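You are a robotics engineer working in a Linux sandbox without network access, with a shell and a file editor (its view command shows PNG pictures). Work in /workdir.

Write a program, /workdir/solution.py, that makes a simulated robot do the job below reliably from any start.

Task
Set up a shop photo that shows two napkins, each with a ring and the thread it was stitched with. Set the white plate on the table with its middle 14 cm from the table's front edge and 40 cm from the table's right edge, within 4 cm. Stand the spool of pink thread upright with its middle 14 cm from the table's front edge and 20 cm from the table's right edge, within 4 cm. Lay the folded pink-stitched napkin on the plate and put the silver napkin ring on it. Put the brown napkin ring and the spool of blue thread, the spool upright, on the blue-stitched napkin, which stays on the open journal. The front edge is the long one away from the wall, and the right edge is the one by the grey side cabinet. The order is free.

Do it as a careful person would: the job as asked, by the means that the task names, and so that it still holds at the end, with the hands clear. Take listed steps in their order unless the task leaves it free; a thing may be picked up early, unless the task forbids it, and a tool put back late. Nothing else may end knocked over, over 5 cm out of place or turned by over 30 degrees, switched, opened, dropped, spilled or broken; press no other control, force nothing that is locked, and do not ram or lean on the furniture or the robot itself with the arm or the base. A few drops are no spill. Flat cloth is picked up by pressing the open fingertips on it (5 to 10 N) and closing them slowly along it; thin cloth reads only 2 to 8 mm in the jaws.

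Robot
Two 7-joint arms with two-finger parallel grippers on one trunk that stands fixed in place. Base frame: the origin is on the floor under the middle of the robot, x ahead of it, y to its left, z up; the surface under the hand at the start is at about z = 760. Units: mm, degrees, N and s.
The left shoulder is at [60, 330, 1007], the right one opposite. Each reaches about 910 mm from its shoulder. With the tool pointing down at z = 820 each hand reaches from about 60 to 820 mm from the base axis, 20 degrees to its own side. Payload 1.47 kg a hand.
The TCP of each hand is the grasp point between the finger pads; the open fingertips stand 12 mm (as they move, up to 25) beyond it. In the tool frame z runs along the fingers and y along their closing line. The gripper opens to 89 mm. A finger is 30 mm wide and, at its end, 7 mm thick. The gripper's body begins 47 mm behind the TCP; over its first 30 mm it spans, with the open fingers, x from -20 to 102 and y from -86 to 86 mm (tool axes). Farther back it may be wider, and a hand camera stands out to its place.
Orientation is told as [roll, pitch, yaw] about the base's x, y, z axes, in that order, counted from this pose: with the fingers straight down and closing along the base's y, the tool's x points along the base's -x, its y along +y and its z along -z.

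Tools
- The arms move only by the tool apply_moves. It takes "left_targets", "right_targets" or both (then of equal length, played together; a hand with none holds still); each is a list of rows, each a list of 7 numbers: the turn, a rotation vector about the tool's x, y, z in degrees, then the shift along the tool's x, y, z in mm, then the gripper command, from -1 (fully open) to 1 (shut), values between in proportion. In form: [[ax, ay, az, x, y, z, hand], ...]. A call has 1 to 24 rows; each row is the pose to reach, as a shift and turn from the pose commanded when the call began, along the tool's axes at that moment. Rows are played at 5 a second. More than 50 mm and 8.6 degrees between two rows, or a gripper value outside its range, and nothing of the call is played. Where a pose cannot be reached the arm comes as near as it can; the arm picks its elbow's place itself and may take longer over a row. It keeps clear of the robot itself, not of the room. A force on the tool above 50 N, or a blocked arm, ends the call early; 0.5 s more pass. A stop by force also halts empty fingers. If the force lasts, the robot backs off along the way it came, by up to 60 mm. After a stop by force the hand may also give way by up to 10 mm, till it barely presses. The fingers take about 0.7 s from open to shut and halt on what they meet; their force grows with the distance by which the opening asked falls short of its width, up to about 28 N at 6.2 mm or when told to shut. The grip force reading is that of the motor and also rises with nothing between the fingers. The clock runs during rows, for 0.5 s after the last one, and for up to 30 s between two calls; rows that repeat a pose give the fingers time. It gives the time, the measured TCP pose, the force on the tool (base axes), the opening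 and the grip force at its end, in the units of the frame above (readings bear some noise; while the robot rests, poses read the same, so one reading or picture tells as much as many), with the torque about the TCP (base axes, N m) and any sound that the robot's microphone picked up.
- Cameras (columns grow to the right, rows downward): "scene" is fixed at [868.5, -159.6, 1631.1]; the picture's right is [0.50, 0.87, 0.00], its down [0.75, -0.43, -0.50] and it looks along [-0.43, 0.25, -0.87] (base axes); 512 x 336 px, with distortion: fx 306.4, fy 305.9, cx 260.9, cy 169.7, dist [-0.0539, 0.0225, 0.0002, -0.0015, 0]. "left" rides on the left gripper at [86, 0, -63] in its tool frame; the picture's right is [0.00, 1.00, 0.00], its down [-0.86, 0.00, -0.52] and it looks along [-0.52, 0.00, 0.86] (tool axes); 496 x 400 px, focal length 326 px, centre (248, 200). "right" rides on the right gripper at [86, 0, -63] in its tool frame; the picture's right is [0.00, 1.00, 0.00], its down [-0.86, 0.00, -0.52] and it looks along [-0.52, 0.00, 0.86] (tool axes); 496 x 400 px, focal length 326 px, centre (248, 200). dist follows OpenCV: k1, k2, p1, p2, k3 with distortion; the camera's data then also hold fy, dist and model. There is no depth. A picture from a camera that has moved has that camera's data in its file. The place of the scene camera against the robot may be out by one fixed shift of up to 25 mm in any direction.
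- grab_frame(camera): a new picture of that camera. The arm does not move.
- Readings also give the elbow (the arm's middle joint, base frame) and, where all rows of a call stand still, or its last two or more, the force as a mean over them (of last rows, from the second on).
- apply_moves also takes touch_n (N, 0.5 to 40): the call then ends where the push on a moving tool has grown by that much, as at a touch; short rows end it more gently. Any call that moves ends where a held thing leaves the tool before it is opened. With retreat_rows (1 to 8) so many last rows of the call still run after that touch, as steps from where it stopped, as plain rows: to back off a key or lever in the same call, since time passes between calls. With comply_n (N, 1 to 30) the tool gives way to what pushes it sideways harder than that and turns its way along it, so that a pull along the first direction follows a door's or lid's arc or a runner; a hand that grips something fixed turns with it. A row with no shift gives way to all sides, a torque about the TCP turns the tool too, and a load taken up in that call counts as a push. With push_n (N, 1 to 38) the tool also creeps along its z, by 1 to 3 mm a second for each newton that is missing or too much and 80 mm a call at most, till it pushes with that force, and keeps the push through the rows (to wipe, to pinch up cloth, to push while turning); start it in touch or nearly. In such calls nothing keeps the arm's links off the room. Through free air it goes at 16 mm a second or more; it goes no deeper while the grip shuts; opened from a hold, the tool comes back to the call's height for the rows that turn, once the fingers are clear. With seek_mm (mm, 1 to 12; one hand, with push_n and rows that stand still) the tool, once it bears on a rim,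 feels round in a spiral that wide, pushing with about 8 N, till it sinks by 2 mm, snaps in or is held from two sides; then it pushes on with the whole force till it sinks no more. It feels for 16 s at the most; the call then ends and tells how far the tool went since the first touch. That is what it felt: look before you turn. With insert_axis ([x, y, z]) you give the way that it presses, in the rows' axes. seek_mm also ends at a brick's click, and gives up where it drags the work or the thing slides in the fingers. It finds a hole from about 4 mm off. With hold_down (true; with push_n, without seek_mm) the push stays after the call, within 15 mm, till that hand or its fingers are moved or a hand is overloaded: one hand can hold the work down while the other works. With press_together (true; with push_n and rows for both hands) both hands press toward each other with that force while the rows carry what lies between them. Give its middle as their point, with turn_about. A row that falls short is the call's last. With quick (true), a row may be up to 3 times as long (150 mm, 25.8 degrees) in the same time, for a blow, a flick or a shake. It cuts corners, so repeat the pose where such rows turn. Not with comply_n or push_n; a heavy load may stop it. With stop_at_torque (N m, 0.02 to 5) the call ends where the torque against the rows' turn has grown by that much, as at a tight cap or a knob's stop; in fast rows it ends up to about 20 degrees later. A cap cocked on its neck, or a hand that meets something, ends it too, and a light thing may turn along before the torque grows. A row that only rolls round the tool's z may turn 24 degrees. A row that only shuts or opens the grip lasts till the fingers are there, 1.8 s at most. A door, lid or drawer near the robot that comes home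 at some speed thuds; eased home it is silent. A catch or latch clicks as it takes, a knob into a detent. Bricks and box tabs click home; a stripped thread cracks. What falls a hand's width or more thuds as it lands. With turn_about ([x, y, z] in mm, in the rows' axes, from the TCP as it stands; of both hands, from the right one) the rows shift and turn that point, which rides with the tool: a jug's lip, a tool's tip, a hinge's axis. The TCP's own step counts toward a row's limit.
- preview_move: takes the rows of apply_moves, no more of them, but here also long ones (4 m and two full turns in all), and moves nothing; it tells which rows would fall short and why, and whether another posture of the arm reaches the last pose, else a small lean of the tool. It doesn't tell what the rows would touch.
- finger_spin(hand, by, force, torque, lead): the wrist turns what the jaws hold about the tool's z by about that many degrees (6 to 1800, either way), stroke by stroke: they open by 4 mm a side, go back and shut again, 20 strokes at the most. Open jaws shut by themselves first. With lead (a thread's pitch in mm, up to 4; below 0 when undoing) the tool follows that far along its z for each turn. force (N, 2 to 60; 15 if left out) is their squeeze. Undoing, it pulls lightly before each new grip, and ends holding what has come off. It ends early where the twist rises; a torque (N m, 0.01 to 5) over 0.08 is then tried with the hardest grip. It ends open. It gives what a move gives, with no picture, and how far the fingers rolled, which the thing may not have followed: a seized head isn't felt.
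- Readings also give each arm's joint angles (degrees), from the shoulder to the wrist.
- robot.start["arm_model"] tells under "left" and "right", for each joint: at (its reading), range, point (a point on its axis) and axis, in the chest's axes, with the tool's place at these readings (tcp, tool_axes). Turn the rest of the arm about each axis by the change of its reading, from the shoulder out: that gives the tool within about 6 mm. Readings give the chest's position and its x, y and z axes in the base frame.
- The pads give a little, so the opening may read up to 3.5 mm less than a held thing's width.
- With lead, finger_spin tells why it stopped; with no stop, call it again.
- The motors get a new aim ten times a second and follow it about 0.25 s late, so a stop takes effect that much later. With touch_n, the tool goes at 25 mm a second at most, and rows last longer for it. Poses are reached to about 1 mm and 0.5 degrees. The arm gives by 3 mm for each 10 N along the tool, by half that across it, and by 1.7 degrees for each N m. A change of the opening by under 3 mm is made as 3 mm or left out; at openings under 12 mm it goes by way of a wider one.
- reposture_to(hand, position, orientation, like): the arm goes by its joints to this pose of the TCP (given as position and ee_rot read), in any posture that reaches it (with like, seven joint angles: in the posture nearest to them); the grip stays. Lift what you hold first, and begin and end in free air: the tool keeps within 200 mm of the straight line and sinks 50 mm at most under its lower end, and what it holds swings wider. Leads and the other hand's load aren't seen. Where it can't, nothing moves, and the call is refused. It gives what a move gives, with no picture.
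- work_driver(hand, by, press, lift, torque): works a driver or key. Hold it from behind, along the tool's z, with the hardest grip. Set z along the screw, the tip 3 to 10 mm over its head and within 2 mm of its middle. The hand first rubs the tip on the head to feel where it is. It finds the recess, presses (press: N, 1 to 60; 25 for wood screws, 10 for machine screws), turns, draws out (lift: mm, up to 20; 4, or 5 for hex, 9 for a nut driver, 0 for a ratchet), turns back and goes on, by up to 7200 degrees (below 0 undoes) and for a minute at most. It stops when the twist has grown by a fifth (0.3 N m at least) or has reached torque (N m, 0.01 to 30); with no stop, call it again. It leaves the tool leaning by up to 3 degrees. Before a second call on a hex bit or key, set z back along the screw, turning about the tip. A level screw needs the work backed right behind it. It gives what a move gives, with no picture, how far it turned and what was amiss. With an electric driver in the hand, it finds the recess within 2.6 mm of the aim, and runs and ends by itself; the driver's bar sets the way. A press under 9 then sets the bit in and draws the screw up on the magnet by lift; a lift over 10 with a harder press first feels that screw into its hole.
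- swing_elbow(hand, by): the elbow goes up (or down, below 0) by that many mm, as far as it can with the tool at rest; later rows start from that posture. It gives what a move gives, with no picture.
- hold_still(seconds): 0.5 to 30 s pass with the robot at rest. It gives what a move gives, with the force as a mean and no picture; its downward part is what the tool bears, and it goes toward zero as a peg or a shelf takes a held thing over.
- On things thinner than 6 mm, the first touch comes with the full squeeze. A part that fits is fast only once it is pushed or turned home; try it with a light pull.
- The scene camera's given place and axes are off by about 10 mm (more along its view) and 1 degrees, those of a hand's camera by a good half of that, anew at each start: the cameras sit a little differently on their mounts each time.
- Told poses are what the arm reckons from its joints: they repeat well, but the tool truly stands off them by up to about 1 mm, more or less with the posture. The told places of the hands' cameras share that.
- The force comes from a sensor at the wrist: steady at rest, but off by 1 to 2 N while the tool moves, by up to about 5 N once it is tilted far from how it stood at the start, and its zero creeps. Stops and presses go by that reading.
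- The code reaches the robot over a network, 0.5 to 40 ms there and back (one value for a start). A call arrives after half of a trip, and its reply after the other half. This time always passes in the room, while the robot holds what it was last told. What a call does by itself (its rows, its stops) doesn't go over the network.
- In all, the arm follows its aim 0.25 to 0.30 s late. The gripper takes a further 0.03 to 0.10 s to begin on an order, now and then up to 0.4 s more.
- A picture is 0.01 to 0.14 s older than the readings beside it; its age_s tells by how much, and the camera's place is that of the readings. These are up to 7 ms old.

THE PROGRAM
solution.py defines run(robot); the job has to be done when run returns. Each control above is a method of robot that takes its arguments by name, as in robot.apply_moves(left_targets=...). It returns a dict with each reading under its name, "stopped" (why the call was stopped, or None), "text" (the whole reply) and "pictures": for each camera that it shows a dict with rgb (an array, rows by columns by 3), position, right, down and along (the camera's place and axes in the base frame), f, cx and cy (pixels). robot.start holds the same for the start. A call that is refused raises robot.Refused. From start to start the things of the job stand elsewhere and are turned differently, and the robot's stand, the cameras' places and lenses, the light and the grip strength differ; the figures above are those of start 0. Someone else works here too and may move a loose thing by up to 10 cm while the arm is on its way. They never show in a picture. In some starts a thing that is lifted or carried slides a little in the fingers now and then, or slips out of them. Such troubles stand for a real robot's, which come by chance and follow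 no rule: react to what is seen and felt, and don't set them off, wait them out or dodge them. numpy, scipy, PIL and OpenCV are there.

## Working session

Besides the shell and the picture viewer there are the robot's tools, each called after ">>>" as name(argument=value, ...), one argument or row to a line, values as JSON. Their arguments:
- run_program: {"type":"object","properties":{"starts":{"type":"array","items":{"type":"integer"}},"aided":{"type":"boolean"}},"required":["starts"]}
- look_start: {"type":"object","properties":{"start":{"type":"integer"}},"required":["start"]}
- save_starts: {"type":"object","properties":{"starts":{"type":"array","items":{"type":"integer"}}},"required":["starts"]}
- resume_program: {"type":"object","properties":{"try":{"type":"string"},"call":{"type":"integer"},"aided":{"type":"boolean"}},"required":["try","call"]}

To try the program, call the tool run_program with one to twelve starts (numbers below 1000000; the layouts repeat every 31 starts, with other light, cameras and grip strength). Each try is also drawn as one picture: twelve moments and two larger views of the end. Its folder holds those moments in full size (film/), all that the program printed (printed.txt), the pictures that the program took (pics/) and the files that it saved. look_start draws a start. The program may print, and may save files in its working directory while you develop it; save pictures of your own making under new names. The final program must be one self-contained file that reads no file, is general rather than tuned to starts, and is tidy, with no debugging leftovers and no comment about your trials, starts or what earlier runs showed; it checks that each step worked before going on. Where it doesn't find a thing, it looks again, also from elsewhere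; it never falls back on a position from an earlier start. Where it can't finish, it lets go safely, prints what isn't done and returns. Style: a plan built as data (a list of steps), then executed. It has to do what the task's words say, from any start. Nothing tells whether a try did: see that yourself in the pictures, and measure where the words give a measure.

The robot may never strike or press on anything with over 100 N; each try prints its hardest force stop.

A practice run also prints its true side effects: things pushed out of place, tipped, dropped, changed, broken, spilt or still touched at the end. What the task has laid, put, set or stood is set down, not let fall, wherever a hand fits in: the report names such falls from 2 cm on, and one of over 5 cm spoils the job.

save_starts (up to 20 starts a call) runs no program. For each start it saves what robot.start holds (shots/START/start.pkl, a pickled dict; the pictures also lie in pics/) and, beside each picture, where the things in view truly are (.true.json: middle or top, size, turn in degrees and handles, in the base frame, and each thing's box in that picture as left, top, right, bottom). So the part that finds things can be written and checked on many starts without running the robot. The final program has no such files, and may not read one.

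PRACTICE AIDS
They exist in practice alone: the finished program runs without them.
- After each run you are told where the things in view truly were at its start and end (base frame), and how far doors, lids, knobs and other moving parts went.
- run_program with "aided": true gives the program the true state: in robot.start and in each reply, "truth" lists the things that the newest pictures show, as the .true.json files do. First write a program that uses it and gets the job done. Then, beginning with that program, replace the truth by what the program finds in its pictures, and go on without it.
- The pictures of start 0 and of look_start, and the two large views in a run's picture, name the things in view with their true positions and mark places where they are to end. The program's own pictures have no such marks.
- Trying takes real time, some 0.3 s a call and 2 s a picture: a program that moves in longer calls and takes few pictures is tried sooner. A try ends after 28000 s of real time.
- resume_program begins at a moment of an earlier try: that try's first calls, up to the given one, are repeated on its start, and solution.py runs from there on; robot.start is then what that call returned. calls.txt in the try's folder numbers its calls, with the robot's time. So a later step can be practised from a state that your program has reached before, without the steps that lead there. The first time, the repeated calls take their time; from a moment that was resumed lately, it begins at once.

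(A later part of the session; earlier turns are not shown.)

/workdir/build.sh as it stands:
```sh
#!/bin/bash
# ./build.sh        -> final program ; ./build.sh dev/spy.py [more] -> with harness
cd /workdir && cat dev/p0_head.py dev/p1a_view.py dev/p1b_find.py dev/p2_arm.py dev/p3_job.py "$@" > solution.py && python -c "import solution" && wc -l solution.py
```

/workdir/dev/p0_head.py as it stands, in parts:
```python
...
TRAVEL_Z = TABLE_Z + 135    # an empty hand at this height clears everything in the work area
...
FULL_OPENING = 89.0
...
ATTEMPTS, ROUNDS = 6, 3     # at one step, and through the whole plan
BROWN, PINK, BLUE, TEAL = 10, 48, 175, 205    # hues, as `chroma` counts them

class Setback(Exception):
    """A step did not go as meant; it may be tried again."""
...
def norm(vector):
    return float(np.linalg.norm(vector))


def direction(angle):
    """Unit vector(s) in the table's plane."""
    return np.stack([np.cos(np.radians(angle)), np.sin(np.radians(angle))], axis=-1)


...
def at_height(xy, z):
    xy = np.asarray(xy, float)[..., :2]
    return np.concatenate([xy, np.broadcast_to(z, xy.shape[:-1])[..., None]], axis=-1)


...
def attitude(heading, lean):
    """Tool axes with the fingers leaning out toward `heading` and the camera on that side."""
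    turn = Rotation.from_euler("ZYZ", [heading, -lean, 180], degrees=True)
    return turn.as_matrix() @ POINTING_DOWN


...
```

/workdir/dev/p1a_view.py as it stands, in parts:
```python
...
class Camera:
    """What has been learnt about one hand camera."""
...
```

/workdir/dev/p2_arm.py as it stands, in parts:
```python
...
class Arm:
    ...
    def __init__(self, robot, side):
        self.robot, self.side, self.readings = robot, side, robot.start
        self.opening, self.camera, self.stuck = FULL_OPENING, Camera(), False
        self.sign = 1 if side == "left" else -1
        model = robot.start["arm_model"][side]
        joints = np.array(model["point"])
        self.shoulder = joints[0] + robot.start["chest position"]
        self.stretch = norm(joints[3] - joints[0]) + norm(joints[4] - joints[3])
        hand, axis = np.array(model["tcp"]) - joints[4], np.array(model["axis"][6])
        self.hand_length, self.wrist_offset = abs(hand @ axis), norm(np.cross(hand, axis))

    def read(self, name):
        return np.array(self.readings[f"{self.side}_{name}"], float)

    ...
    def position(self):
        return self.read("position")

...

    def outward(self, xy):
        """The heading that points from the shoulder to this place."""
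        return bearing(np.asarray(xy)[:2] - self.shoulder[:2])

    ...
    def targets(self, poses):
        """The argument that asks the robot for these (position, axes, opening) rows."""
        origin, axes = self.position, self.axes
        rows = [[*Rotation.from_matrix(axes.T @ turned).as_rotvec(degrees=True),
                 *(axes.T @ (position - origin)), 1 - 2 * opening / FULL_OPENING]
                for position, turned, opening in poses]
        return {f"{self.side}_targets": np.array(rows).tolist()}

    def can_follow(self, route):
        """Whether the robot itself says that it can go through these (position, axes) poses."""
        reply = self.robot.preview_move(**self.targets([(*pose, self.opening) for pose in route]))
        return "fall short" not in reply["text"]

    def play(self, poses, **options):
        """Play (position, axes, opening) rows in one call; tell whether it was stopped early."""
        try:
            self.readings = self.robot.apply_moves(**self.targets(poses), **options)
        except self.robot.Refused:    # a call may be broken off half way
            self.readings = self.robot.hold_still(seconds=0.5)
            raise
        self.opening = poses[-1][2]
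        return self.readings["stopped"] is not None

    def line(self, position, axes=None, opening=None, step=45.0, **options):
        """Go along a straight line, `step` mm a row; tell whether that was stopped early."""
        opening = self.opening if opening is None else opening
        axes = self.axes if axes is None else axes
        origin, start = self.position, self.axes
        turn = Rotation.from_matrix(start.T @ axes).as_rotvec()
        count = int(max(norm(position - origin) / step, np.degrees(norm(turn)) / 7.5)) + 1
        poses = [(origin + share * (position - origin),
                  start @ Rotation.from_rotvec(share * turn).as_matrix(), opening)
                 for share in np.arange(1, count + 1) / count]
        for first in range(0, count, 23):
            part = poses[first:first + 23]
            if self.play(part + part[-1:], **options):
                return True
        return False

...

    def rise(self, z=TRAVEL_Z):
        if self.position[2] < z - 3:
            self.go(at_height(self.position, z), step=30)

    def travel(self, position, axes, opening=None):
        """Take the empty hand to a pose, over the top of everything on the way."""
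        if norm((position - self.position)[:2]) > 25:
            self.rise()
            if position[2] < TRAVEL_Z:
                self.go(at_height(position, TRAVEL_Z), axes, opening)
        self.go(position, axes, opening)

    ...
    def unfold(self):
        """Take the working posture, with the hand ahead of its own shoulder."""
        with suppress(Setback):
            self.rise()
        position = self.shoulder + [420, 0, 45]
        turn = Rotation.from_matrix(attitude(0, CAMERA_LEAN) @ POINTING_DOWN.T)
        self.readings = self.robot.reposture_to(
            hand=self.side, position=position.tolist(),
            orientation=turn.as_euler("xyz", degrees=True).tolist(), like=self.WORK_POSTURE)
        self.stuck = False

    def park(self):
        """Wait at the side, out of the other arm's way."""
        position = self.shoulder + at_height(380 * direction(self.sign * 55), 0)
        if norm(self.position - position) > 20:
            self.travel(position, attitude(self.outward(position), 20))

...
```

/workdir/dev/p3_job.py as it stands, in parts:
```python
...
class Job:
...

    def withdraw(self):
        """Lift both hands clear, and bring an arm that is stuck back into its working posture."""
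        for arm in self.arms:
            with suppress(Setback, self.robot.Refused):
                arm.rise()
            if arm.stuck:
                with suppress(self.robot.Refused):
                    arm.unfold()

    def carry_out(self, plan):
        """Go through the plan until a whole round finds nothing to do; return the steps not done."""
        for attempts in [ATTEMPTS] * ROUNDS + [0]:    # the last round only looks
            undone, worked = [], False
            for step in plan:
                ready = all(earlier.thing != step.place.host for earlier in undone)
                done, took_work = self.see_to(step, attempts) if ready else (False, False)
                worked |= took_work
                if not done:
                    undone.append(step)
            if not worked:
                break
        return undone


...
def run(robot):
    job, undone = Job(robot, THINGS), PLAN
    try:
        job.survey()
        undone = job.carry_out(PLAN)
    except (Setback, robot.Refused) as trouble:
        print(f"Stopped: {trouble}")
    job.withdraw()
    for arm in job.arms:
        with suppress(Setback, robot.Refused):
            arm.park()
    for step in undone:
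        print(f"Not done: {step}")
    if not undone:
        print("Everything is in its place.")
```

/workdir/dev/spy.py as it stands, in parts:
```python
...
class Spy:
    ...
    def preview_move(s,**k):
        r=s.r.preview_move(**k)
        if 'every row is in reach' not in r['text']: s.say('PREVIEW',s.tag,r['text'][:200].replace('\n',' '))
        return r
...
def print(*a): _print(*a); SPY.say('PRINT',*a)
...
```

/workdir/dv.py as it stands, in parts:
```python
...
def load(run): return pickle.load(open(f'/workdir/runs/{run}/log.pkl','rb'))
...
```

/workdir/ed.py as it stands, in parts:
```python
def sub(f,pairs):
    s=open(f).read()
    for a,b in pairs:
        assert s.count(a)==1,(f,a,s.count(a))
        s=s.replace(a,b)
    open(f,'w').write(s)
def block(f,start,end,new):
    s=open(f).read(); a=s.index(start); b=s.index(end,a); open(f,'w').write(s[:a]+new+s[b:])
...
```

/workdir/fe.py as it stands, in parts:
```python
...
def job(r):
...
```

```bash
cd /workdir && cat dev/p1a_view.py dev/p1b_find.py
```

```text
# ---------------------------------------------------------------- pictures

class Camera:
    """What has been learnt about one hand camera."""

    def __init__(self):
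        self.mount_error = np.zeros(6)    # shift and turn on its mount, in its own axes
        self.cast = np.zeros(3)           # the log colour that white things take on
        self.white = 0.0                  # how bright they usually are

    def calibrate(self, views):
        """Fit colour cast and mount to overlapping views; return how many details agree."""
        colours = np.concatenate([view.log_rgb[view.rgb.max(2) < 250] for view in views])[::5]
        white = colours[brightness(colours) > np.percentile(brightness(colours), 88)]
        self.cast = np.median(white - white.mean(1, keepdims=True), axis=0)
        self.white = np.median([view.white for view in views])
        pairs = shared_details(views)
        count = sum(len(pair[1]) for pair in pairs)
        restraint = np.sqrt(1 + count / 200) / np.array([4, 4, 8, 0.6, 0.6, 0.7])

        def gaps(error):
            """By how much the two lines of sight to each detail miss each other."""
            self.mount_error = error
            result = [np.zeros(0)]
            for one, pixels_1, two, pixels_2 in pairs:
                normal = np.cross(one.rays(pixels_1), two.rays(pixels_2))
                normal /= np.linalg.norm(normal, axis=1, keepdims=True) + 1e-9
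                result.append(normal @ (two.position - one.position))
            return np.concatenate(result)

        def cost(error, limit):
            return np.append(limit * np.tanh(gaps(error) / limit), restraint * error)

        error = np.zeros(6)
        for limit in (12.0, 4.0, 1.5):
            error = least_squares(cost, error, args=(limit,)).x
        return int(np.sum(np.abs(gaps(error)) < 1.0))


class View:
    """A hand camera's picture together with the place it was taken from."""

    def __init__(self, picture, camera, fingers):
        self.camera, self.fingers, self.rgb = camera, fingers, picture["rgb"]
        self.log_rgb = np.log(self.rgb.astype(np.float32) + 5)
        self.brightest = np.percentile(brightness(self.log_rgb), 99.5)
        self.focal, self.centre = picture["f"], np.array([picture["cx"], picture["cy"]]) - 0.5
        self.told_axes = np.column_stack([picture["right"], picture["down"], picture["along"]])
        self.told_position = np.array(picture["position"], float)

    @property
    def position(self):
        return self.told_position + self.told_axes @ self.camera.mount_error[:3]

    @property
    def axes(self):
        turn = Rotation.from_rotvec(self.camera.mount_error[3:], degrees=True)
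        return self.told_axes @ turn.as_matrix()

    @property
    def white(self):
        return max(self.brightest, self.camera.white - 0.25)

    def clear(self, margin=4):
        """Mask of the pixels that the hand's own fingers don't cover."""
        mask = np.ones(self.rgb.shape[:2], np.uint8)
        for corners in self.fingers:
            cv2.fillConvexPoly(mask, cv2.convexHull(self.project(corners).astype(np.int32)), 0)
        return cv2.erode(mask, np.ones((2 * margin + 1,) * 2))

    def project(self, points):
        local = (points - self.position) @ self.axes
        return self.centre + self.focal * local[..., :2] / np.maximum(local[..., 2:], 1.0)

    def rays(self, pixels):
        return at_height((pixels - self.centre) / self.focal, 1.0) @ self.axes.T

    def slide(self, point, z):
        """The point at height z on the line of sight through `point`."""
        sight = point - self.position
        return self.position + sight * (z - self.position[2]) / sight[..., 2:]

    def sample(self, points):
        """The white-balanced log colours at an array of points, and which of them are in view."""
        pixels = self.project(points).astype(np.float32).reshape(-1, points.shape[-2], 2)
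        colours = cv2.remap(self.log_rgb, pixels, None, cv2.INTER_LINEAR,
                            borderMode=cv2.BORDER_REPLICATE) - self.camera.cast.astype(np.float32)
        seen = cv2.remap(self.clear(), pixels, None, cv2.INTER_NEAREST) > 0
        return colours.reshape(points.shape), seen.reshape(points.shape[:-1])

    def colour(self, points):
        """The typical colour of those of the points that are in view."""
        colours, seen = self.sample(points)
        return np.median(colours[seen], axis=0) if seen.any() else np.zeros(3)


class Map:
    """A view laid on the level plane at height z, in square cells about a pixel wide."""

    def __init__(self, view, z, finest=0.7, margin=0.0):
        rows, columns = view.rgb.shape[:2]
        rays = view.rays(np.array(list(product((0, columns), (0, rows))), float))
        rays[:, 2] = np.minimum(rays[:, 2], -0.8)
        outline = view.slide(view.position + rays, z)[:, :2]
        self.z, self.cell = z, max(finest, (view.position[2] - z) / view.focal)
        ticks = [np.arange(low - margin, high + margin, self.cell)
                 for low, high in zip(outline.min(0), outline.max(0))]
        self.points = at_height(np.stack(np.meshgrid(*ticks), axis=-1), z)
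        self.colours, self.seen = view.sample(self.points)

    def blur(self, layer, millimetres):
        return cv2.GaussianBlur(layer.astype(np.float32), (0, 0), millimetres / self.cell)

    def annulus(self, inner, outer):
        """A kernel that averages between two radii, and the angle of each of its cells."""
        ticks = self.cell * np.arange(-int(outer / self.cell) - 1, int(outer / self.cell) + 2)
        x, y = np.meshgrid(ticks, ticks)
        depth = np.minimum(np.hypot(x, y) - inner, outer - np.hypot(x, y))
        kernel = np.clip(depth / self.cell + 0.5, 0, 1)
        return kernel / kernel.sum(), np.arctan2(y, x)

    def around(self, layer, inner, outer):
        return correlate(layer, self.annulus(inner, outer)[0])

    def disc(self, radius):
        return (self.annulus(-radius, radius)[0] > 0).astype(np.uint8)

    @cached_property
    def edges(self):
        """For each cell, a complex number: how clear its edge is, at twice the edge's angle."""
        smooth = self.blur(self.colours, 0.8 * self.cell)
        slope = np.gradient(smooth, axis=1) + 1j * np.gradient(smooth, axis=0)
        energy = np.sum(np.abs(slope) ** 2, axis=2)
        grain = 3 * np.percentile(energy[self.seen], 40) + 2e-4
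        return self.seen * np.sum(slope ** 2, axis=2) / (energy + grain)

    def roundness(self, inner, outer):
        """For each cell, how well the edges between two radii from it run round it (at most 1)."""
        kernel, angle = self.annulus(inner, outer)
        return (correlate(self.edges.real, kernel * np.cos(2 * angle))
                + correlate(self.edges.imag, kernel * np.sin(2 * angle)))

    def within(self, point, radius):
        return np.linalg.norm(self.points - point, axis=2) < radius

    def best_square(self, layer, side, allowed):
        """(Contrast, heading of a diagonal, middle) of the square that stands out most in a layer."""
        ticks = self.cell * np.arange(-int(0.85 * side / self.cell), int(0.85 * side / self.cell) + 1)
        offsets, fits = np.stack(np.meshgrid(ticks, ticks), axis=-1), []
        for angle in range(0, 90, 5):
            depth = side / 2 - np.abs(offsets @ direction([angle - 45, angle + 45]).T).max(-1)
            inner, outer = (np.clip(np.minimum(way * depth, 10 - way * depth), 0, 2) for way in (1, -1))
            score = correlate(layer, inner / inner.sum() - outer / outer.sum())[allowed]
            fits.append((score.max(), angle, self.points[allowed][score.argmax()]))
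        return max(fits, key=lambda fit: fit[0])

    def peaks(self, score, least, spacing):
        """The cells where a score has a local top of at least `least`, best first."""
        size = 2 * int(spacing / self.cell) + 1
        tops = (score >= least) & (score == cv2.dilate(score, np.ones((size, size))))
        return sorted(zip(*np.nonzero(tops)), key=lambda cell: -score[cell])[:8]


def correlate(layer, kernel):
    return cv2.filter2D(layer.astype(np.float32), -1, kernel, borderType=cv2.BORDER_REPLICATE)


def brightness(colours):
    return colours.mean(-1)


def chroma(colours):
    """Log colours as complex numbers: the size is how coloured they are, the angle their hue."""
    red, green, blue = np.moveaxis(colours, -1, 0)
    return (red - blue) / np.sqrt(2) + 1j * (red + blue - 2 * green) / np.sqrt(6)


def tint(colours, hue, leeway=16):
    """How strongly colours are of this hue; zero for any other hue."""
    value = chroma(colours)
    return np.abs(value) * (np.abs(wrap(np.angle(value, deg=True) - hue)) < leeway)


def shared_details(views):
    """For each pair of views, the pixels at which both show the same small details."""
    sift, matcher = cv2.SIFT_create(900, contrastThreshold=0.015), cv2.BFMatcher()
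    details, pairs = [], []
    for view in views:
        grey = cv2.createCLAHE(3.0, (4, 4)).apply(cv2.cvtColor(view.rgb, cv2.COLOR_RGB2GRAY))
        spots, looks = sift.detectAndCompute(grey, view.clear(margin=30))
        if len(spots) > 10:
            details.append((view, np.array([spot.pt for spot in spots]), looks))
    for (one, pixels_1, looks_1), (two, pixels_2, looks_2) in combinations(details, 2):
        matches = [best for best, second in matcher.knnMatch(looks_1, looks_2, k=2)
                   if best.distance < 0.75 * second.distance]
        first = pixels_1[[match.queryIdx for match in matches]]
        second = pixels_2[[match.trainIdx for match in matches]]
        apart = (one.slide(one.position + one.rays(first), TABLE_Z)
                 - two.slide(two.position + two.rays(second), TABLE_Z))
        same = np.linalg.norm(apart, axis=1) < 40
        pairs.append((one, first[same], two, second[same]))
    return pairs


# ---------------------------------------------------------------- finding things

@dataclass(frozen=True)
class Sighting:
    foot: np.ndarray        # the middle of the thing's underside
    heading: float = 0.0    # toward a napkin's stitched corner, or along a fallen spool
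    fallen: bool = False

    @property
    def xy(self):
        return self.foot[:2]


@lru_cache(maxsize=4)
def round_tops(view, height, bands, least):
    """(Middle, score) of the level round tops with edges in these bands of radii, best first.

    The size at which a top shows tells how high above the table its thing stands.
    """
    chart = Map(view, TABLE_Z + height)
    levels = chart.z + np.array([0, 8, 16, 25])
    scales = (view.position[2] - chart.z) / (view.position[2] - levels)
    scores = np.array([np.mean([chart.roundness(scale * inner, scale * outer)
                                for inner, outer in bands], axis=0) for scale in scales])
    score, level = scores.max(0), levels[scores.argmax(0)]
    return [(view.slide(chart.points[cell], level[cell]), score[cell])
            for cell in chart.peaks(score, least, spacing=1.35 * np.max(bands))]


@dataclass(frozen=True)
class Ring:
    name: str
    metal: bool    # or else of brown wood
    width, height, slant = 46.0, 28.0, 0

    def find(self, view):
        """A thin round wall with shade inside it, either bright and colourless or brown."""
        for top, score in round_tops(view, self.height, ((19.3, 21), (22, 23.7)), 0.47):
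            wall = view.sample(np.array([circle(top, r) for r in np.arange(18, 26.5, 0.5)]))[0]
            light, outside = brightness(wall), brightness(view.colour(circle(top, 33)))
            typical = np.median(wall, axis=1)
            glint = np.median(wall[light.argmax(0), range(light.shape[1])], axis=0)
            shiny = brightness(glint) > outside + 0.3 and abs(chroma(glint)) < 0.1
            brown = 0 if shiny else tint(typical, BROWN, leeway=30).max()
            if self.metal:    # on white cloth it mirrors the white and shows only faintly
                plain = abs(chroma(view.sample(circle(top, 15))[0])).max() < 0.2
                clear = score > 0.6 or (plain and outside > view.white - 0.6)
                right = clear and brown < 0.075 and (shiny or abs(chroma(typical)).max() < 0.14)
            else:
                right = score > 0.55 and brown > 0.11
            if right and np.median(light.min(0)) < outside - 0.3:
                return Sighting(top - [0, 0, self.height])
        return None


@dataclass(frozen=True)
class Spool:
    name: str
    hue: float
    width, height, slant = 28.0, 43.0, 17    # seen at a slant, since the top hides the thread

    def find(self, view):
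        return self.find_upright(view) or self.find_fallen(view)

    def find_upright(self, view):
        """A white disc with a hole, and the thread's colour on its side or down that hole."""
        for top, _ in round_tops(view, self.height, ((13, 15), (2.2, 4.2)), 0.66):
            facing = bearing(view.position - top) + np.linspace(-25, 25, 9)
            side = view.colour(top + at_height(12 * direction(facing), -30))
            hole, face = view.colour(circle(top - [0, 0, 3], 1.2)), view.colour(circle(top, 9))
            if abs(chroma(face)) < 0.08 and max(tint(side, self.hue), tint(hole, self.hue)) > 0.12:
                return Sighting(top - [0, 0, self.height])
        return None

    def find_fallen(self, view):
        """The whole oblong of thread, between two white ends, that it then shows from above."""
        chart = Map(view, TABLE_Z + 10 + self.width / 2)
        thread = chart.seen & (tint(chart.blur(chart.colours, 0.7), self.hue, leeway=22) > 0.18)
        count, patches = cv2.connectedComponents(
            cv2.morphologyEx(thread.astype(np.uint8), cv2.MORPH_OPEN, chart.disc(3)))
        ends = np.array(list(product((-19, 19), range(-12, 13))))

        def fit(points, heading):
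            axes, middle = at_height(direction([heading, heading + 90]), 0), points.mean(0)
            inside = np.all(abs((points - middle) @ axes.T) < [17, 12], axis=1)
            return 3 * inside.mean() + brightness(view.sample(middle + ends @ axes)[0]).mean()

        for points in (chart.points[patches == patch] for patch in range(1, count)):
            middle = points.mean(0)
            short, long = np.sqrt(12 * np.linalg.eigvalsh(np.cov(points[:, :2].T)))
            solid = len(points) * chart.cell ** 2 > 0.96 * short * long
            steep = norm((view.position - middle)[:2]) < 0.6 * (view.position[2] - middle[2])
            if solid and steep and short > 22 and 27 < long < 42:
                if view.sample(circle(middle, 27))[1].all():
                    heading = max(range(0, 180, 2), key=partial(fit, points))
                    return Sighting(middle - [0, 0, self.width / 2], heading, fallen=True)
        return None

    def shows_top(self, view, seen):
        """Whether the end of a fallen spool that lies toward its heading is the one with the hole."""
        ahead, across = at_height(direction([seen.heading, seen.heading + 90]), 0)
        middle = seen.foot + self.height / 2 * ahead + [0, 0, self.width / 2]
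        face = [middle + y * across + [0, 0, z] for y, z in product(range(-6, 7), repeat=2)]
        light = brightness(view.sample(np.array(face))[0])
        return np.percentile(light, 8) < np.median(light) - 0.2


@dataclass(frozen=True)
class Plate:
    name: str
    width, height, surface, slant = 193.0, 17.0, 6.0, 0

    def find(self, view):
        """A white disc, of whose rim a part is enough."""
        chart, radius = Map(view, TABLE_Z + self.height, finest=1.5, margin=90), self.width / 2
        score = chart.roundness(radius - 2.5, radius + 2.5)
        share_seen = chart.around(chart.seen, radius - 2.5, radius + 2.5)
        for cell in chart.peaks(score - 0.45 * share_seen, 0.07, spacing=40):
            inside, outside = (brightness(view.colour(circle(chart.points[cell], radius + step)))
                               for step in (-8, 8))
            if inside > max(outside + 0.5, view.white - 0.7):
                return Sighting(at_height(chart.points[cell], TABLE_Z))
        return None


@dataclass(frozen=True)
class Napkin:
    name: str
    hue: float
    leeway: float    # of the stitches' hue, which strong light bleaches and shifts
    level: float     # about how high above the table it lies
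    width, height, surface, slant = 120.0, 3.0, 2.0, 0

    def find(self, view):
        """The light square that lies round stitches of the right colour."""
        chart = Map(view, TABLE_Z + self.level + self.height, finest=1.2, margin=50)
        fine, coarse = chart.blur(chart.colours, 1), chart.blur(chart.colours, 4)
        cloth = chart.seen & (brightness(coarse) > view.white - 0.55) & (abs(chroma(coarse)) < 0.12)
        inner = cv2.erode(cloth.astype(np.uint8), chart.disc(6))
        ground = chart.blur(fine * inner[..., None], 12) / (chart.blur(inner, 12)[..., None] + 1e-6)
        stitches = inner * tint(fine - ground, self.hue, self.leeway) > 0.03
        stitches &= abs(chroma(fine)) > abs(chroma(ground))
        area = chart.around(stitches, -45, 45) * np.pi * 45 ** 2
        if area.max() < 50:
            return None
        densest = chart.points.reshape(-1, 3)[area.argmax()]
        corner = chart.points[stitches & chart.within(densest, 60)].mean(0)
        allowed = (chart.within(corner, 55) & ~chart.within(corner, 18)
                   & (chart.around(cloth, -55, 55) > 0.45))
        if not allowed.any():
            return None
        light = brightness(fine) + 2 * chroma(fine).imag
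        own = np.percentile(light[cloth & chart.within(densest, 50)], 70)
        likeness = np.where(chart.seen, np.clip(light - own, -0.25, 0), -0.12)
        contrast, angle, middle = chart.best_square(likeness, self.width, allowed)
        boxed = np.mean(tint(coarse[chart.within(middle, 50)], TEAL, 20) > 0.2) > 0.1    # its label
        if boxed or contrast * min(area.max(), 200) < 12:
            return None
        heading = bearing(corner - middle)
        return Sighting(middle - [0, 0, self.height], heading + wrap(angle - heading, 90))


@dataclass(frozen=True)
class Table:
    axes: np.ndarray       # the inward normals of the front edge and of the right edge
    offsets: np.ndarray    # where the edges lie along them

    @classmethod
    def find(cls, views):
        """Fit the two edges to where the wooden floor shows beside the table."""
        points, inward = [], []
        for view in views:
            chart = Map(view, TABLE_Z, finest=1.5)
            floor = chart.blur(tint(chart.blur(chart.colours, 1.5), 0, leeway=25) > 0.115, 2)
            slope = np.stack(np.gradient(floor)[::-1], axis=-1)
            border = (abs(floor - 0.5) < 0.2) & (chart.around(chart.seen, -8, 8) > 0.99)
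            points.extend(chart.points[border, :2])
            inward.extend(-slope[border])
        points, inward = np.reshape(points, (-1, 2)), np.reshape(inward, (-1, 2))
        inward /= np.linalg.norm(inward, axis=1, keepdims=True) + 1e-9

        def edge(normal, among):
            """(Votes, offset) of the longest straight border with this inward normal."""
            offsets = points[among & (inward @ normal > 0.95)] @ normal
            votes = np.convolve(np.histogram(offsets, np.arange(-1000.5, 1001))[0], np.ones(5), "same")
            return votes.max(), votes.argmax() - 1000.0

        fits = []
        for angle in np.arange(-15, 15.1, 0.25):
            axes = direction([angle, angle + 90])
            front_votes, front = edge(axes[0], True)
            right_votes, right = edge(axes[1], points @ axes[0] > front + 10)
            fits.append(([front_votes, right_votes], axes, np.array([front, right])))
        votes, axes, offsets = max(fits, key=lambda fit: sum(fit[0]))
        return cls(axes, offsets) if min(votes) > 150 else None

    def point(self, from_front, from_right):
        return (self.offsets + [from_front, from_right]) @ self.axes

    def distances(self, xy):
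        """How far a place is from the front edge and from the right edge."""
        return self.axes @ xy[:2] - self.offsets

    def clutter(self, xy):
        """How high the things that are no part of the job stand round a place."""
        from_front, from_right = self.distances(xy)
        if from_front < BARE_STRIP + 25 or from_right < 135:
            return 7.0     # the mat and the glass on it
        return 46.0 if from_front < 420 else 26.0    # the clips' handles, or else the journal
```

```bash
cd /workdir && cat dev/spy.py dev/x7.py dev/x5.py lg.sh ed.py show.py
```

```text
# ======== DEV HARNESS ========
import pickle, sys, traceback
class Spy:
    def __init__(s,robot):
        s.r=robot; s.start=robot.start; s.Refused=robot.Refused; s.log=[]; s.last=robot.start; s.f=open('log.txt','w'); s.known={}; s.see(robot.start.get('truth',[])); s.hook=None
    @property
    def tag(s):
        f=sys._getframe(); o=[]
        while f:
            if isinstance(f.f_locals.get('self'),Job) and f.f_code.co_name in('stand','slide','lay','locate','survey','confirm','follow','upend','fetch','withdraw'):
                t=f.f_locals.get('thing'); o.append(f.f_code.co_name+('' if t is None else ':'+IDS[t]))
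            f=f.f_back
        return ' '.join(o) or '-'
    def see(s,T):
        for name,ids in (('napkin ring',('brown','silver')),('thread spool',('pink','blue')),('white plate',('plate',)),('pink stitched napkin',('pnap',)),('blue stitched napkin',('bnap',))):
            L=[t for t in T if t['name']==name]
            if not L: continue
            if len(L)<len(ids):
                ids=[min(ids,key=lambda i:norm(np.subtract(s.known[i]['centre'],L[0]['centre']))*(0.1 if 'stand:'+i in s.tag or 'locate:'+i in s.tag else 1) if i in s.known else 150)]
            for i,t in zip(ids,L):
                if i in s.known and (norm(np.subtract(s.known[i]['centre'],t['centre']))>2 or abs(t.get('tilt',0)-s.known[i].get('tilt',0))>1): s.say('   TRUE',i,s.known[i]['centre'],'->',t['centre'],t.get('tilt'),t.get('top_z'),t.get('lies_open'))
                s.known[i]=t
    def say(s,*a): _print(*a,file=s.f,flush=True)
    def grab_frame(s,camera):
        r=s.r.grab_frame(camera=camera); s.say('pic',len(s.log),camera,s.tag); s.see(r.get('truth',[]))
        s.log.append(dict(cam=camera,tag=s.tag,pic=r['pictures'][camera],truth=r.get('truth',[]),known=dict(s.known),read={k:v for k,v in s.last.items() if k.startswith(camera)})); return r
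    def apply_moves(s,**k):
        r=s.last=s.r.apply_moves(**k); h='left' if 'left_targets' in k else 'right'
        s.say(r['clock'],s.tag,h,r[h+'_position'],'F',r[h+'_ft_force'],'w',r[h+'_gripper_width'],r[h+'_grip_force'],(r['stopped'] or '')[:80],[l for l in r['text'].split('\n') if 'sound' in l or 'heard' in l] or ''); return r
    def preview_move(s,**k):
        r=s.r.preview_move(**k)
        if 'every row is in reach' not in r['text']: s.say('PREVIEW',s.tag,r['text'][:200].replace('\n',' '))
        return r
    def reposture_to(s,**k):
        s.last=s.r.reposture_to(**k); s.say('reposture',k['hand']); return s.last
    def hold_still(s,**k):
        s.last=s.r.hold_still(**k); return s.last
IDS={PLATE:'plate',PINK_NAPKIN:'pnap',BLUE_NAPKIN:'bnap',SILVER_RING:'silver',BROWN_RING:'brown',PINK_SPOOL:'pink',BLUE_SPOOL:'blue'}
_run,_print,_find,_cal=run,print,Job.find,Camera.calibrate
def print(*a): _print(*a); SPY.say('PRINT',*a)
def find(self,thing,view):
    seen=_find(self,thing,view); k=SPY.known.get(IDS[thing])
    if seen is not None:
        err=norm(seen.xy-k['centre'][:2]) if k else 0
        if err>6 or sys._getframe(1).f_code.co_name=='look': SPY.say('   saw',IDS[thing],seen.foot.round(1),round(seen.heading),'lying' if getattr(seen,'lying',0) else '','err %.1f'%err,'WRONG' if err>15 else '')
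    elif sys._getframe(1).f_code.co_name=='look': SPY.say('   MISS',IDS[thing])
    return seen
def cal(self,views):
    n=_cal(self,views); SPY.say('CAL',len(views),n,self.mount_error.round(1)); return n
Job.find,Camera.calibrate=find,cal
def run(robot):
    global SPY
    SPY=Spy(robot)
    try: _run(SPY)
    except Exception: print('EXC',traceback.format_exc()[-700:])
    _print('clock',SPY.last['clock'],'pics',len(SPY.log))
    pickle.dump(SPY.log,open('log.pkl','wb'))
# tips spools over at random places by truth, then lets the real steps recover
def run(robot):
    global SPY
    S=SPY=Spy(robot)
    try: trial(S)
    except Exception: print('EXC',traceback.format_exc()[-600:])
    pickle.dump(S.log,open('log.pkl','wb'))
_top=Spool.shows_top
def top(self,view,seen):
    ahead, across = at_height(direction([seen.heading, seen.heading + 90]), 0)
    middle = seen.foot + self.height / 2 * ahead + [0, 0, self.width / 2]
    light = brightness(view.sample(np.array([middle + y * across + [0, 0, z] for y, z in product(range(-6, 7), repeat=2)]))[0])
    print('hole %.2f'%(np.median(light)-np.percentile(light,8))); return _top(self,view,seen)
Spool.shows_top=top
def trial(S):
    job=Job(S,THINGS); job.survey(); rng=np.random.default_rng(int(abs(S.start['left_position'][0])*10))
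    for step in (PLAN[0],PLAN[1],Step(Job.stand,SILVER_RING,On(PLATE))): job.see_to(step,3)
    for n in range(4):
        step=PLAN[4+n%2]; thing=step.thing; k=IDS[thing]
        place=OnTable(*rng.uniform(*(([100,90],[330,135]),([440,90],[530,215]))[n%2]))
        job.see_to(Step(Job.stand,thing,place),3); arm=job.at_work
        for _ in range(3):
            if S.known[k]['tilt']>45: break
            c=np.array(S.known[k]['centre']); d=at_height(direction(rng.uniform(-20,200)),0)
            for lean in (0,20,36,52):
                P,A=gripping(thing,c-[0,0,3],arm.outward(c),lean)
                if arm.reaches(P+[50,0,70],A): break
            arm.travel(P-40*d+[0,0,40],A,0); arm.line(P-40*d,A,step=10); arm.line(P+12*d,A,step=10); arm.rise(); job.look_down(thing,c-[0,0,21],210)
        try: job.locate(thing)
        except Setback: pass
        q=S.known[k]; a=(k,job.table.distances(np.array(q['centre'])).round().tolist(),q['centre'][2],q['tilt']); t=S.last['clock']
        ok=job.see_to(step,6); q=S.known[k]; print(*a,'->',ok[0],q['tilt'],round(S.last['clock']-t))
def run(robot):
    global SPY
    S=SPY=Spy(robot)
    try: trial(S)
    except Exception: print('EXC',traceback.format_exc()[-300:])
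    pickle.dump(S.log,open('log.pkl','wb'))
def links(S,arm):
    m=S.start['arm_model'][arm.side]; P=np.array(m['point']); X=np.array(m['axis']); q=arm.read('joint angles')-m['at']
    for j in range(7):
        T=Rotation.from_rotvec(X[j]*q[j],degrees=True); P[j+1:]=P[j]+T.apply(P[j+1:]-P[j]) if j<6 else P[j+1:]
        if j<6: X[j+1:]=T.apply(X[j+1:])
    return (P[[3,4,6]]+S.start['chest position']).round().astype(int).tolist(), arm.read('joint angles').round().astype(int).tolist()
def trial(S):
    L=Arm(S,'left'); R=Arm(S,'right'); R.unfold(); L.unfold(); L.park()
    C=lambda i:np.array(S.known[i]['centre'])
    O=at_height(C('pnap')-[140,660,0],760); spot=O+[150,300,0]
    def pose(grip,h,lean):
        A=attitude(h,lean); return grip-(fingertip_length(28)-9)*A[:,2],A
    for k in range(2):
        for _ in range(3):
            c=C('pink'); h=R.outward(c) if k==0 else H
            P,A=pose(c+[0,0,8] if k==0 else at_height(c[:2]+7*direction(h),777.5),h,-15 if k==0 else -30)
            R.travel(P+[0,0,55],A,48); R.picture()
            if norm(C('pink')-c)<2: break
        print(R.line(P,A,step=5,touch_n=3)); R.set_opening(22,3); R.set_opening(0); print('w',R.width,links(S,R))
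        R.go(P+[0,0,60],A,step=10); H=R.outward(spot)-10
        Q,B=pose(spot+[0,0,23 if k==0 else 28.5],H,58)
        print(R.reaches(Q,B),R.can_follow([(Q+[0,0,60],B),(Q,B)]))
        R.go(Q+[0,0,60],B,step=14); R.lower_until_borne(Q[2],6); print(R.position-Q,R.upward_force,links(S,R))
        R.opening=24; R.set_opening(44,3); R.go(R.position+[0,0,60],step=10)
        R.travel(*R.viewpoint(spot+[0,0,30],170,20),89); R.picture(); print(S.known['pink'])
    R.travel(*R.viewpoint(spot+[0,0,30],170,45),89); R.picture(); R.park()
#!/bin/bash
# compact log: lg.sh run [egrep pattern]
grep -v "^[0-9.]* \(locate\|survey\)" /workdir/runs/$1/log.txt | grep -E "${2:-pic|saw|MISS|TRUE|CAL|PRINT|PREVIEW|stopped}" | cut -c1-150 | sed 's/\.0\([],]\)/\1/g; s/ None//g; s/the force on the tool changed.*/touch/' | awk '/^pic/{printf "\n%s",$0;next}/^   /{printf " |%s",$0;next}{printf "\n%s",$0}' | grep -v "^pic [0-9]* [a-z]* survey$" | tr -s ' ' | cut -c1-230
def sub(f,pairs):
    s=open(f).read()
    for a,b in pairs:
        assert s.count(a)==1,(f,a,s.count(a))
        s=s.replace(a,b)
    open(f,'w').write(s)
def block(f,start,end,new):
    s=open(f).read(); a=s.index(start); b=s.index(end,a); open(f,'w').write(s[:a]+new+s[b:])
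H,V,F,A,J=['dev/'+x+'.py' for x in ('p0_head','p1a_view','p1b_find','p2_arm','p3_job')]
import sys
from dv import *
a=[x.split(':') for x in sys.argv[3:]]
sheet([load(r)[int(i)]['pic']['rgb'] for r,i in a],int(sys.argv[1]),float(sys.argv[2]),[':'.join(x) for x in a])
```

```bash
cd /workdir && cat runs/030_start29/printed.txt; grep -n -B8 "fell short" runs/030_start29/log.txt | cut -c1-190 | head -70
```

```text
Setback with the pink spool: the right hand fell short of its aim
Setback with the pink spool: the right hand fell short of its aim
Setback with the pink spool: the right hand fell short of its aim
Setback with the pink spool: the right hand fell short of its aim
Setback with the pink spool: the right hand fell short of its aim
Setback with the pink spool: the right hand fell short of its aim
pink [178.0, 191.0] 781.0 0 -> False 0 58
blue [482.0, 181.0] 789.0 0 -> True 0 47
pink [183.0, 141.0] 781.0 0 -> True 0 39
hole 0.13
Setback with the blue spool: the left hand fell short of its aim
hole 0.11
blue [448.0, 136.0] 782.0 89 -> True 0 222
183-251.0 locate:pink right [343.2, -13.7, 897.1] F [0.1, 0.2, 0.0] w 88.8 0.0  
184-pic 38 right locate:pink
185-   saw pink [390.9  39.7 760. ] 0  err 1.3 
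186-253.0 locate:pink right [343.6, -13.5, 897.4] F [0.1, 0.1, 0.0] w 88.8 0.0  
187-pic 39 right locate:pink
188-   saw pink [391.2  39.5 760. ] 0  err 1.5 
189-256.1 stand:pink right [330.5, -139.2, 919.6] F [-0.2, 0.0, -0.5] w 88.8 0.1  
190-256.9 stand:pink right [330.4, -139.4, 919.7] F [0.1, 0.1, -0.1] w 88.8 0.1  
191:PRINT Setback with the pink spool: the right hand fell short of its aim
192-reposture right
193-261.9 locate:pink right [343.1, -14.8, 896.2] F [0.1, 0.0, 0.1] w 88.8 0.1  
194-pic 40 right locate:pink
195-   saw pink [390.6  39.7 760. ] 0  err 1.3 
196-265.6 stand:pink right [330.0, -140.9, 918.4] F [0.1, -0.1, -0.2] w 88.8 0.0  
197-266.4 stand:pink right [330.0, -140.8, 918.5] F [0.1, -0.1, -0.2] w 88.8 0.1  
198:PRINT Setback with the pink spool: the right hand fell short of its aim
199-reposture right
200-271.2 locate:pink right [344.7, -12.3, 897.4] F [-0.1, -0.1, -0.1] w 88.8 0.1  
201-pic 41 right locate:pink
202-   saw pink [390.7  40.2 760. ] 0  err 0.8 
203-274.9 stand:pink right [331.2, -138.4, 918.7] F [0.0, -0.1, -0.1] w 88.8 0.1  
204-275.7 stand:pink right [331.2, -138.4, 918.6] F [0.0, 0.0, -0.2] w 88.8 0.0  
205:PRINT Setback with the pink spool: the right hand fell short of its aim
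206-reposture right
207-280.6 locate:pink right [342.5, -13.2, 896.6] F [-0.1, 0.0, 0.1] w 88.8 0.1  
208-pic 42 right locate:pink
209-   saw pink [390.9  40.3 760. ] 0  err 0.7 
210-284.3 stand:pink right [330.5, -139.0, 918.7] F [-0.2, 0.1, -0.1] w 88.8 0.1  
211-285.1 stand:pink right [330.3, -138.9, 918.4] F [-0.1, 0.2, -0.2] w 88.8 0.0  
212:PRINT Setback with the pink spool: the right hand fell short of its aim
213-reposture right
214-290.0 locate:pink right [342.2, -12.8, 897.8] F [0.1, -0.2, 0.1] w 88.8 0.1  
215-pic 43 right locate:pink
216-   saw pink [391.   40.2 760. ] 0  err 0.8 
217-293.9 stand:pink right [329.2, -139.4, 920.4] F [0.1, 0.2, -0.2] w 88.8 0.1  
218-294.7 stand:pink right [329.5, -139.4, 920.5] F [0.2, 0.1, -0.3] w 88.8 0.0  
219:PRINT Setback with the pink spool: the right hand fell short of its aim
220-reposture right
221-299.5 locate:pink right [343.9, -12.6, 896.9] F [0.0, -0.1, -0.1] w 88.8 0.1  
222-pic 44 right locate:pink
223-   saw pink [391.   39.9 760. ] 0  err 1.1 
224-303.1 stand:pink right [330.2, -138.7, 918.9] F [-0.1, 0.3, -0.3] w 88.8 0.0  
225-303.9 stand:pink right [330.3, -138.7, 918.7] F [-0.1, 0.2, -0.3] w 88.8 0.0  
226:PRINT Setback with the pink spool: the right hand fell short of its aim
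--
510-650.3 upend stand:blue left [288.8, -15.8, 785.0] F [0.2, -1.2, 0.9] w 48.3 0.1 stopped in row 8 (left hand): the force on the tool changed by as much as was as 
511-651.3 upend stand:blue left [288.8, -15.9, 789.1] F [0.0, -1.2, 0.5] w 48.3 0.0  
512-653.7 upend stand:blue left [289.2, -16.1, 789.3] F [-0.3, -1.2, 0.5] w 27.5 10.3  
513-654.9 upend stand:blue left [289.2, -16.1, 789.3] F [-0.2, -1.3, 0.2] w 27.5 25.3  
514-656.5 upend stand:blue left [272.3, 27.9, 818.0] F [0.0, -0.8, 0.4] w 0.0 21.6 stopped in row 6 (left hand): the held thing left the tool; the commanded pose i 
515-658.3 upend stand:blue left [272.3, 28.0, 818.0] F [0.1, -1.2, 0.4] w 14.1 0.1  
516-659.6 upend stand:blue left [263.7, 52.4, 834.6] F [-0.3, -1.4, 0.1] w 14.1 0.0  
517-660.4 upend stand:blue left [263.8, 52.4, 834.6] F [-0.1, -1.2, 0.1] w 14.1 0.1  
518:PRINT Setback with the blue spool: the left hand fell short of its aim
```

```bash
cd /workdir && cat runs/030_start26/printed.txt; cat runs/030_start28/printed.txt; grep -n -B8 "fell short" runs/030_start26/log.txt | cut -c1-190 | head -50
```

```text
Setback with the pink spool: the pink spool is not seen where it was
pink [173.0, 166.0] 781.0 0 -> True 0 43
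blue [465.0, 193.0] 789.0 0 -> True 0 58
Setback with the pink spool: the left hand fell short of its aim
Setback with the pink spool: the left hand fell short of its aim
Setback with the pink spool: the left hand fell short of its aim
pink [160.0, 231.0] 781.0 0 -> True 0 32
Setback with the blue spool: the blue spool was not found
blue [598.0, -158.0] 14.0 90 -> False 90 45
pink [231.0, 171.0] 781.0 0 -> True 0 33
EXC ion.py", line 1277, in run
    try: trial(S)
         ~~~~~^^^
  File "solution.py", line 1300, in trial
    arm.travel(P-40*d+[0,0,40],A,0); arm.line(P-40*d,A,step=10); arm.line(P+12*d,A,step=10); arm.rise(); job.look_down(thing,c-[0,0,21],210)
    ~~~~~~~~~~^^^^^^^^^^^^^^^^^^^^^
  File "solution.py", line 619, in travel
    self.go(at_height(position, TRAVEL_Z), axes, opening)
    ~~~~~~~^^^^^^^^^^^^^^^^^^^^^^^^^^^^^^^^^^^^^^^^^^^^^^
  File "solution.py", line 608, in go
    raise Setback(f"the {self.side} hand fell short of its aim")
<run_path>.Setback: the right hand fell short of its aim

350-pic 61 left locate:blue
351-   saw blue [853.8 111.6 785. ] 0  err 0.4 
352-PRINT blue [465.0, 193.0] 789.0 0 -> True 0 58
353-450.6 locate:pink left [389.7, 92.9, 896.7] F [-1.5, 4.4, -4.1] w 88.9 0.1  
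354-pic 62 left locate:pink
355-   saw pink [447.5  50.5 760. ] 0  err 0.8 
356-454.1 stand:pink left [363.1, 232.0, 923.1] F [-1.5, 4.4, -4.1] w 88.9 0.0  
357-455.3 stand:pink left [345.7, 318.9, 940.4] F [-1.8, 3.6, -3.8] w 88.9 0.0  
358:PRINT Setback with the pink spool: the left hand fell short of its aim
359-reposture left
360-460.9 locate:pink left [388.7, 93.1, 896.9] F [-1.5, 4.0, -3.8] w 88.9 0.1  
361-pic 63 left locate:pink
362-   saw pink [447.6  50.4 760. ] 0  err 0.5 
363-464.8 stand:pink left [365.7, 209.7, 919.7] F [-1.7, 3.9, -4.2] w 88.9 0.1  
364-466.0 stand:pink left [344.7, 319.1, 941.2] F [-1.6, 3.5, -3.6] w 88.9 0.0  
365:PRINT Setback with the pink spool: the left hand fell short of its aim
366-reposture left
367-471.7 locate:pink left [387.4, 91.4, 897.9] F [-1.8, 4.4, -3.9] w 88.9 0.0  
368-pic 64 left locate:pink
369-   saw pink [447.6  49.9 760. ] 0  err 0.5 
370-475.8 stand:pink left [364.4, 220.7, 921.5] F [-1.9, 4.1, -4.1] w 88.9 0.1  
371-477.0 stand:pink left [345.4, 317.6, 940.5] F [-1.2, 3.7, -3.4] w 88.9 0.0  
372:PRINT Setback with the pink spool: the left hand fell short of its aim
```

```bash
cd /workdir && cp -r dev dev_bak2 && cat > /tmp/e.py <<'EOF'
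import sys; sys.path.insert(0,'/workdir')
from ed import *
block(A,"    def can_follow(self, route):","    def play(self",'''    def path(self, position, axes, step=45.0, bowed=False):
        """(Position, axes) poses from here to there: straight, or bowed round the shoulder."""
        origin, start = self.position, self.axes
        turn = Rotation.from_matrix(start.T @ axes).as_rotvec()
        count = int(max(norm(position - origin) / step, np.degrees(norm(turn)) / 7.5)) + 1
        points = np.linspace(origin, position, count + 1)
        if bowed:
            ends = [(norm((end - self.shoulder)[:2]), self.outward(end)) for end in (origin, position)]
            radii, angles = np.linspace(*ends, count + 1).T
            points[:, :2] = self.shoulder[:2] + radii[:, None] * direction(angles)
        return [(points[row], start @ Rotation.from_rotvec(row / count * turn).as_matrix())
                for row in range(1, count + 1)]

    def can_follow(self, route):
        """Whether the robot itself says that it can go through these (position, axes) poses."""
        route = self.path(*route[0], bowed=True)[3:-1:4] + route
        reply = self.robot.preview_move(**self.targets([(*pose, self.opening) for pose in route]))
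        return "fall short" not in reply["text"]

''')
block(A,"    def line(self","    def rise(self",'''    def move(self, position, axes=None, opening=None, step=45.0, bowed=False, **options):
        """Move to a pose, about `step` mm a row; tell whether that was stopped early."""
        opening = self.opening if opening is None else opening
        axes = self.axes if axes is None else axes
        poses = [(*pose, opening) for pose in self.path(position, axes, step, bowed)]
        for first in range(0, len(poses), 23):
            part = poses[first:first + 23]
            if self.play(part + part[-1:], **options):
                return True
        return False

    def go(self, position, axes=None, opening=None, **options):
        """Move to a pose by a way that should be free, and check that the hand got there."""
        for _ in range(2):
            if self.move(position, axes, opening, **options):
                raise Setback(f"the {self.side} hand was {self.readings['stopped'].split(';')[0]}")
            if norm(self.position - position) < 3:
                return
        if norm(self.position - position) > 8:
            raise Setback(f"the {self.side} hand fell short of its aim")

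''')
sub(A,[('''            if position[2] < TRAVEL_Z:
                self.go(at_height(position, TRAVEL_Z), axes, opening)
        self.go(position, axes, opening)''','''            self.go(at_height(position, max(position[2], TRAVEL_Z)), axes, opening, step=35, bowed=True)
            if position[2] >= TRAVEL_Z:
                return
        self.go(position, axes, opening)'''),
("self.opening, self.camera, self.stuck = FULL_OPENING, Camera(), False","self.opening, self.camera = FULL_OPENING, Camera()"),
("        self.stuck = False\n",""),
("        self.stretch = norm(","        self.parking = self.shoulder + at_height(380 * direction(self.sign * 55), 0)\n        self.stretch = norm("),
('''        position = self.shoulder + at_height(380 * direction(self.sign * 55), 0)
        if norm(self.position - position) > 20:
            self.travel(position, attitude(self.outward(position), 20))''','''        if not self.is_parked:
            self.travel(self.parking, attitude(self.outward(self.parking), 20))'''),
('''    def outward(self, xy):''','''    @property
    def is_parked(self):
        return norm(self.position - self.parking) < 20

    def outward(self, xy):''')])
import re
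for f in (A,J,'dev/x7.py','dev/x5.py'):
    s=open(f).read(); open(f,'w').write(re.sub(r'\.line\(','.move(',s))
block(J,"    def withdraw(self):","    def carry_out",'''    def withdraw(self):
        """Lift a hand that is over the table clear, and bring its arm into the working posture."""
        for arm in self.arms:
            if not arm.is_parked:
                with suppress(self.robot.Refused):
                    arm.unfold()

''')
sub(J,[("    job.withdraw()\n    for arm in job.arms:","    for arm in job.arms:")])
sub(H,[("10, 48, 175, 205","10, 48, 175, 190")])
sub(F,[("TEAL, 20) > 0.2","TEAL, 9) > 0.2")])
EOF
python /tmp/e.py && ./build.sh dev/spy.py && cat fe.py | head -60
```

```text
1281 solution.py
"""evaluate all finders on logged pictures: python fe.py pattern [ids]"""
from ev import *
import ev
from multiprocessing import Pool
cv2.setNumThreads(1)
TH=dict(brown=Ring('b',False),silver=Ring('s',True),pink=Spool('p',PINK),blue=Spool('b',BLUE),plate=Plate('p'),pnap=Napkin('p',PINK+12,25,3),bnap=Napkin('b',BLUE,13,23))
ids=sys.argv[2].split(',') if len(sys.argv)>2 else list(TH)
N=int(sys.argv[3]) if len(sys.argv)>3 else 8
def held(tag,k):
    t=tag.split()
    if t[0] in ('lift','over'): return t[1]==k or k not in ('bnap','pnap','plate')
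    if t[0].startswith('follow'): return k not in ('bnap','pnap','plate') or (k=='pnap' and 'lay' in tag)
    return False
def job(r):
    out=[]
    for r,i,e,v in each(r,cond=lambda e:e['tag'].split()[0] not in ('down','shut','set','push')):
        for k in ids:
            if held(e['tag'],k): continue
            ev.DBG=None; t=time.time(); s=TH[k].find(v); q=e['known'].get(k); c=np.array(q['centre']) if q else np.zeros(3)
            top=c.copy(); top[2]=q['foot_top_z'][1] if q and 'foot_top_z' in q else c[2]
            vis=v.sample(circle(top,TH[k].width/2))[1].mean()
            out.append((k,r,i,e['tag'],vis,norm((top-v.position)[:2])/(v.position[2]-top[2]),None if s is None else norm(s.xy-c[:2]),s,ev.DBG,time.time()-t,None if s is None or not q or 'foot_top_z' not in q else s.foot[2]-q['foot_top_z'][0],v.position[2]-top[2]))
    return out
with Pool(2) as p: R=sum(p.map(job,runs(sys.argv[1])),[])
for k in ids:
    X=[x for x in R if x[0]==k]
    full=[x for x in X if x[4]>.95 and x[5]<.9]
    print('==',k,'full',len(full),'missed',sum(x[6] is None for x in full),'wrong',sum((x[6] or 0)>25 for x in X),'err',np.round(pc([x[6] for x in full if x[6] is not None]),1),'t %.2f'%np.mean([x[9] for x in X]))
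    z=[x[10] for x in full if x[10] is not None and x[11]<240]
    if z: print('   level err near',pc(z))
    for x in sorted([x for x in full if x[6] is None],key=lambda x:x[5])[:N]: print('   miss',*x[1:4],'obl %.2f h %.0f'%(x[5],x[11]),np.array(x[8]) if x[8] else '')
    for x in sorted([x for x in X if x[6] is not None and x[6]>12],key=lambda x:-x[6])[:N]: print('   off',*x[1:4],'vis %.2f obl %.2f err %.0f'%x[4:7],x[7].foot.round(),np.array(x[8]) if x[8] else '')
    if 'nap' in k:
        H=[(x[1],x[2],round(x[7].heading%360)) for x in full if x[7] and x[6]<25]; m=np.median([h[2] for h in H]); B=[h for h in H if abs(wrap(h[2]-m))>35]; print('   heading',m,len(B),B[:N])
```

View /workdir/start0/pics/000_scene.png

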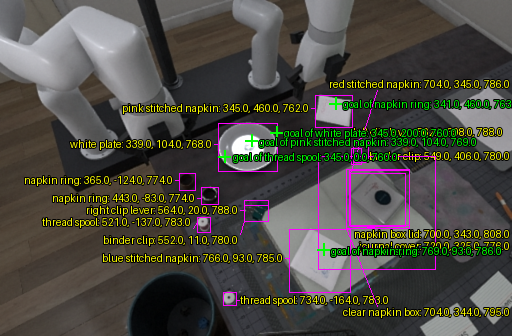

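```bash
cd /workdir && python - <<'EOF'
import json,glob
import numpy as np
fs=sorted(glob.glob('shots/0/pics/*.true.json'))
seen={}
for f in fs:
    d=json.load(open(f))
    L=d if isinstance(d,list) else d.get('things',d)
    for t in L: seen[(t['name'],tuple(t.get('centre',t.get('top',[]))))]=t
for k,t in seen.items(): print(k,t.get('size'),t.get('foot_top_z'),t.get('top_z'))
EOF
```

```text
('white plate', (339.0, 104.0, 768.0)) [193.0, 193.0, 17.0] [760.0, 777.0] None
('table front strip', (345.0, 580.0, 760.0)) [1440.0, 250.0] None None
('thread spool', (521.0, -137.0, 783.0)) [28.0, 28.0, 43.0] [762.0, 805.0] None
('thread spool', (734.0, -164.0, 783.0)) [28.0, 28.0, 43.0] [762.0, 805.0] None
('blue stitched napkin', (766.0, 93.0, 785.0)) None None 789.0
('napkin ring', (365.0, -124.0, 774.0)) [46.0, 46.0, 28.0] [760.0, 788.0] None
('pink stitched napkin', (345.0, 460.0, 762.0)) None None 766.0
('napkin ring', (443.0, -83.0, 774.0)) [46.0, 46.0, 28.0] [760.0, 788.0] None
('right clip lever', (564.0, 20.0, 788.0)) None None None
('left clip lever', (562.0, 398.0, 788.0)) None None None
('binder clip', (552.0, 11.0, 780.0)) [49.0, 65.0, 25.0] [767.0, 792.0] None
('binder clip', (549.0, 406.0, 780.0)) [49.0, 65.0, 25.0] [767.0, 792.0] None
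('napkin box lid', (700.0, 343.0, 808.0)) None None None
('clear napkin box', (704.0, 344.0, 795.0)) [127.0, 130.0, 25.0] [783.0, 808.0] None
('red stitched napkin', (704.0, 345.0, 786.0)) None None 793.0
('journal cover', (720.0, 325.0, 776.0)) None None None
```

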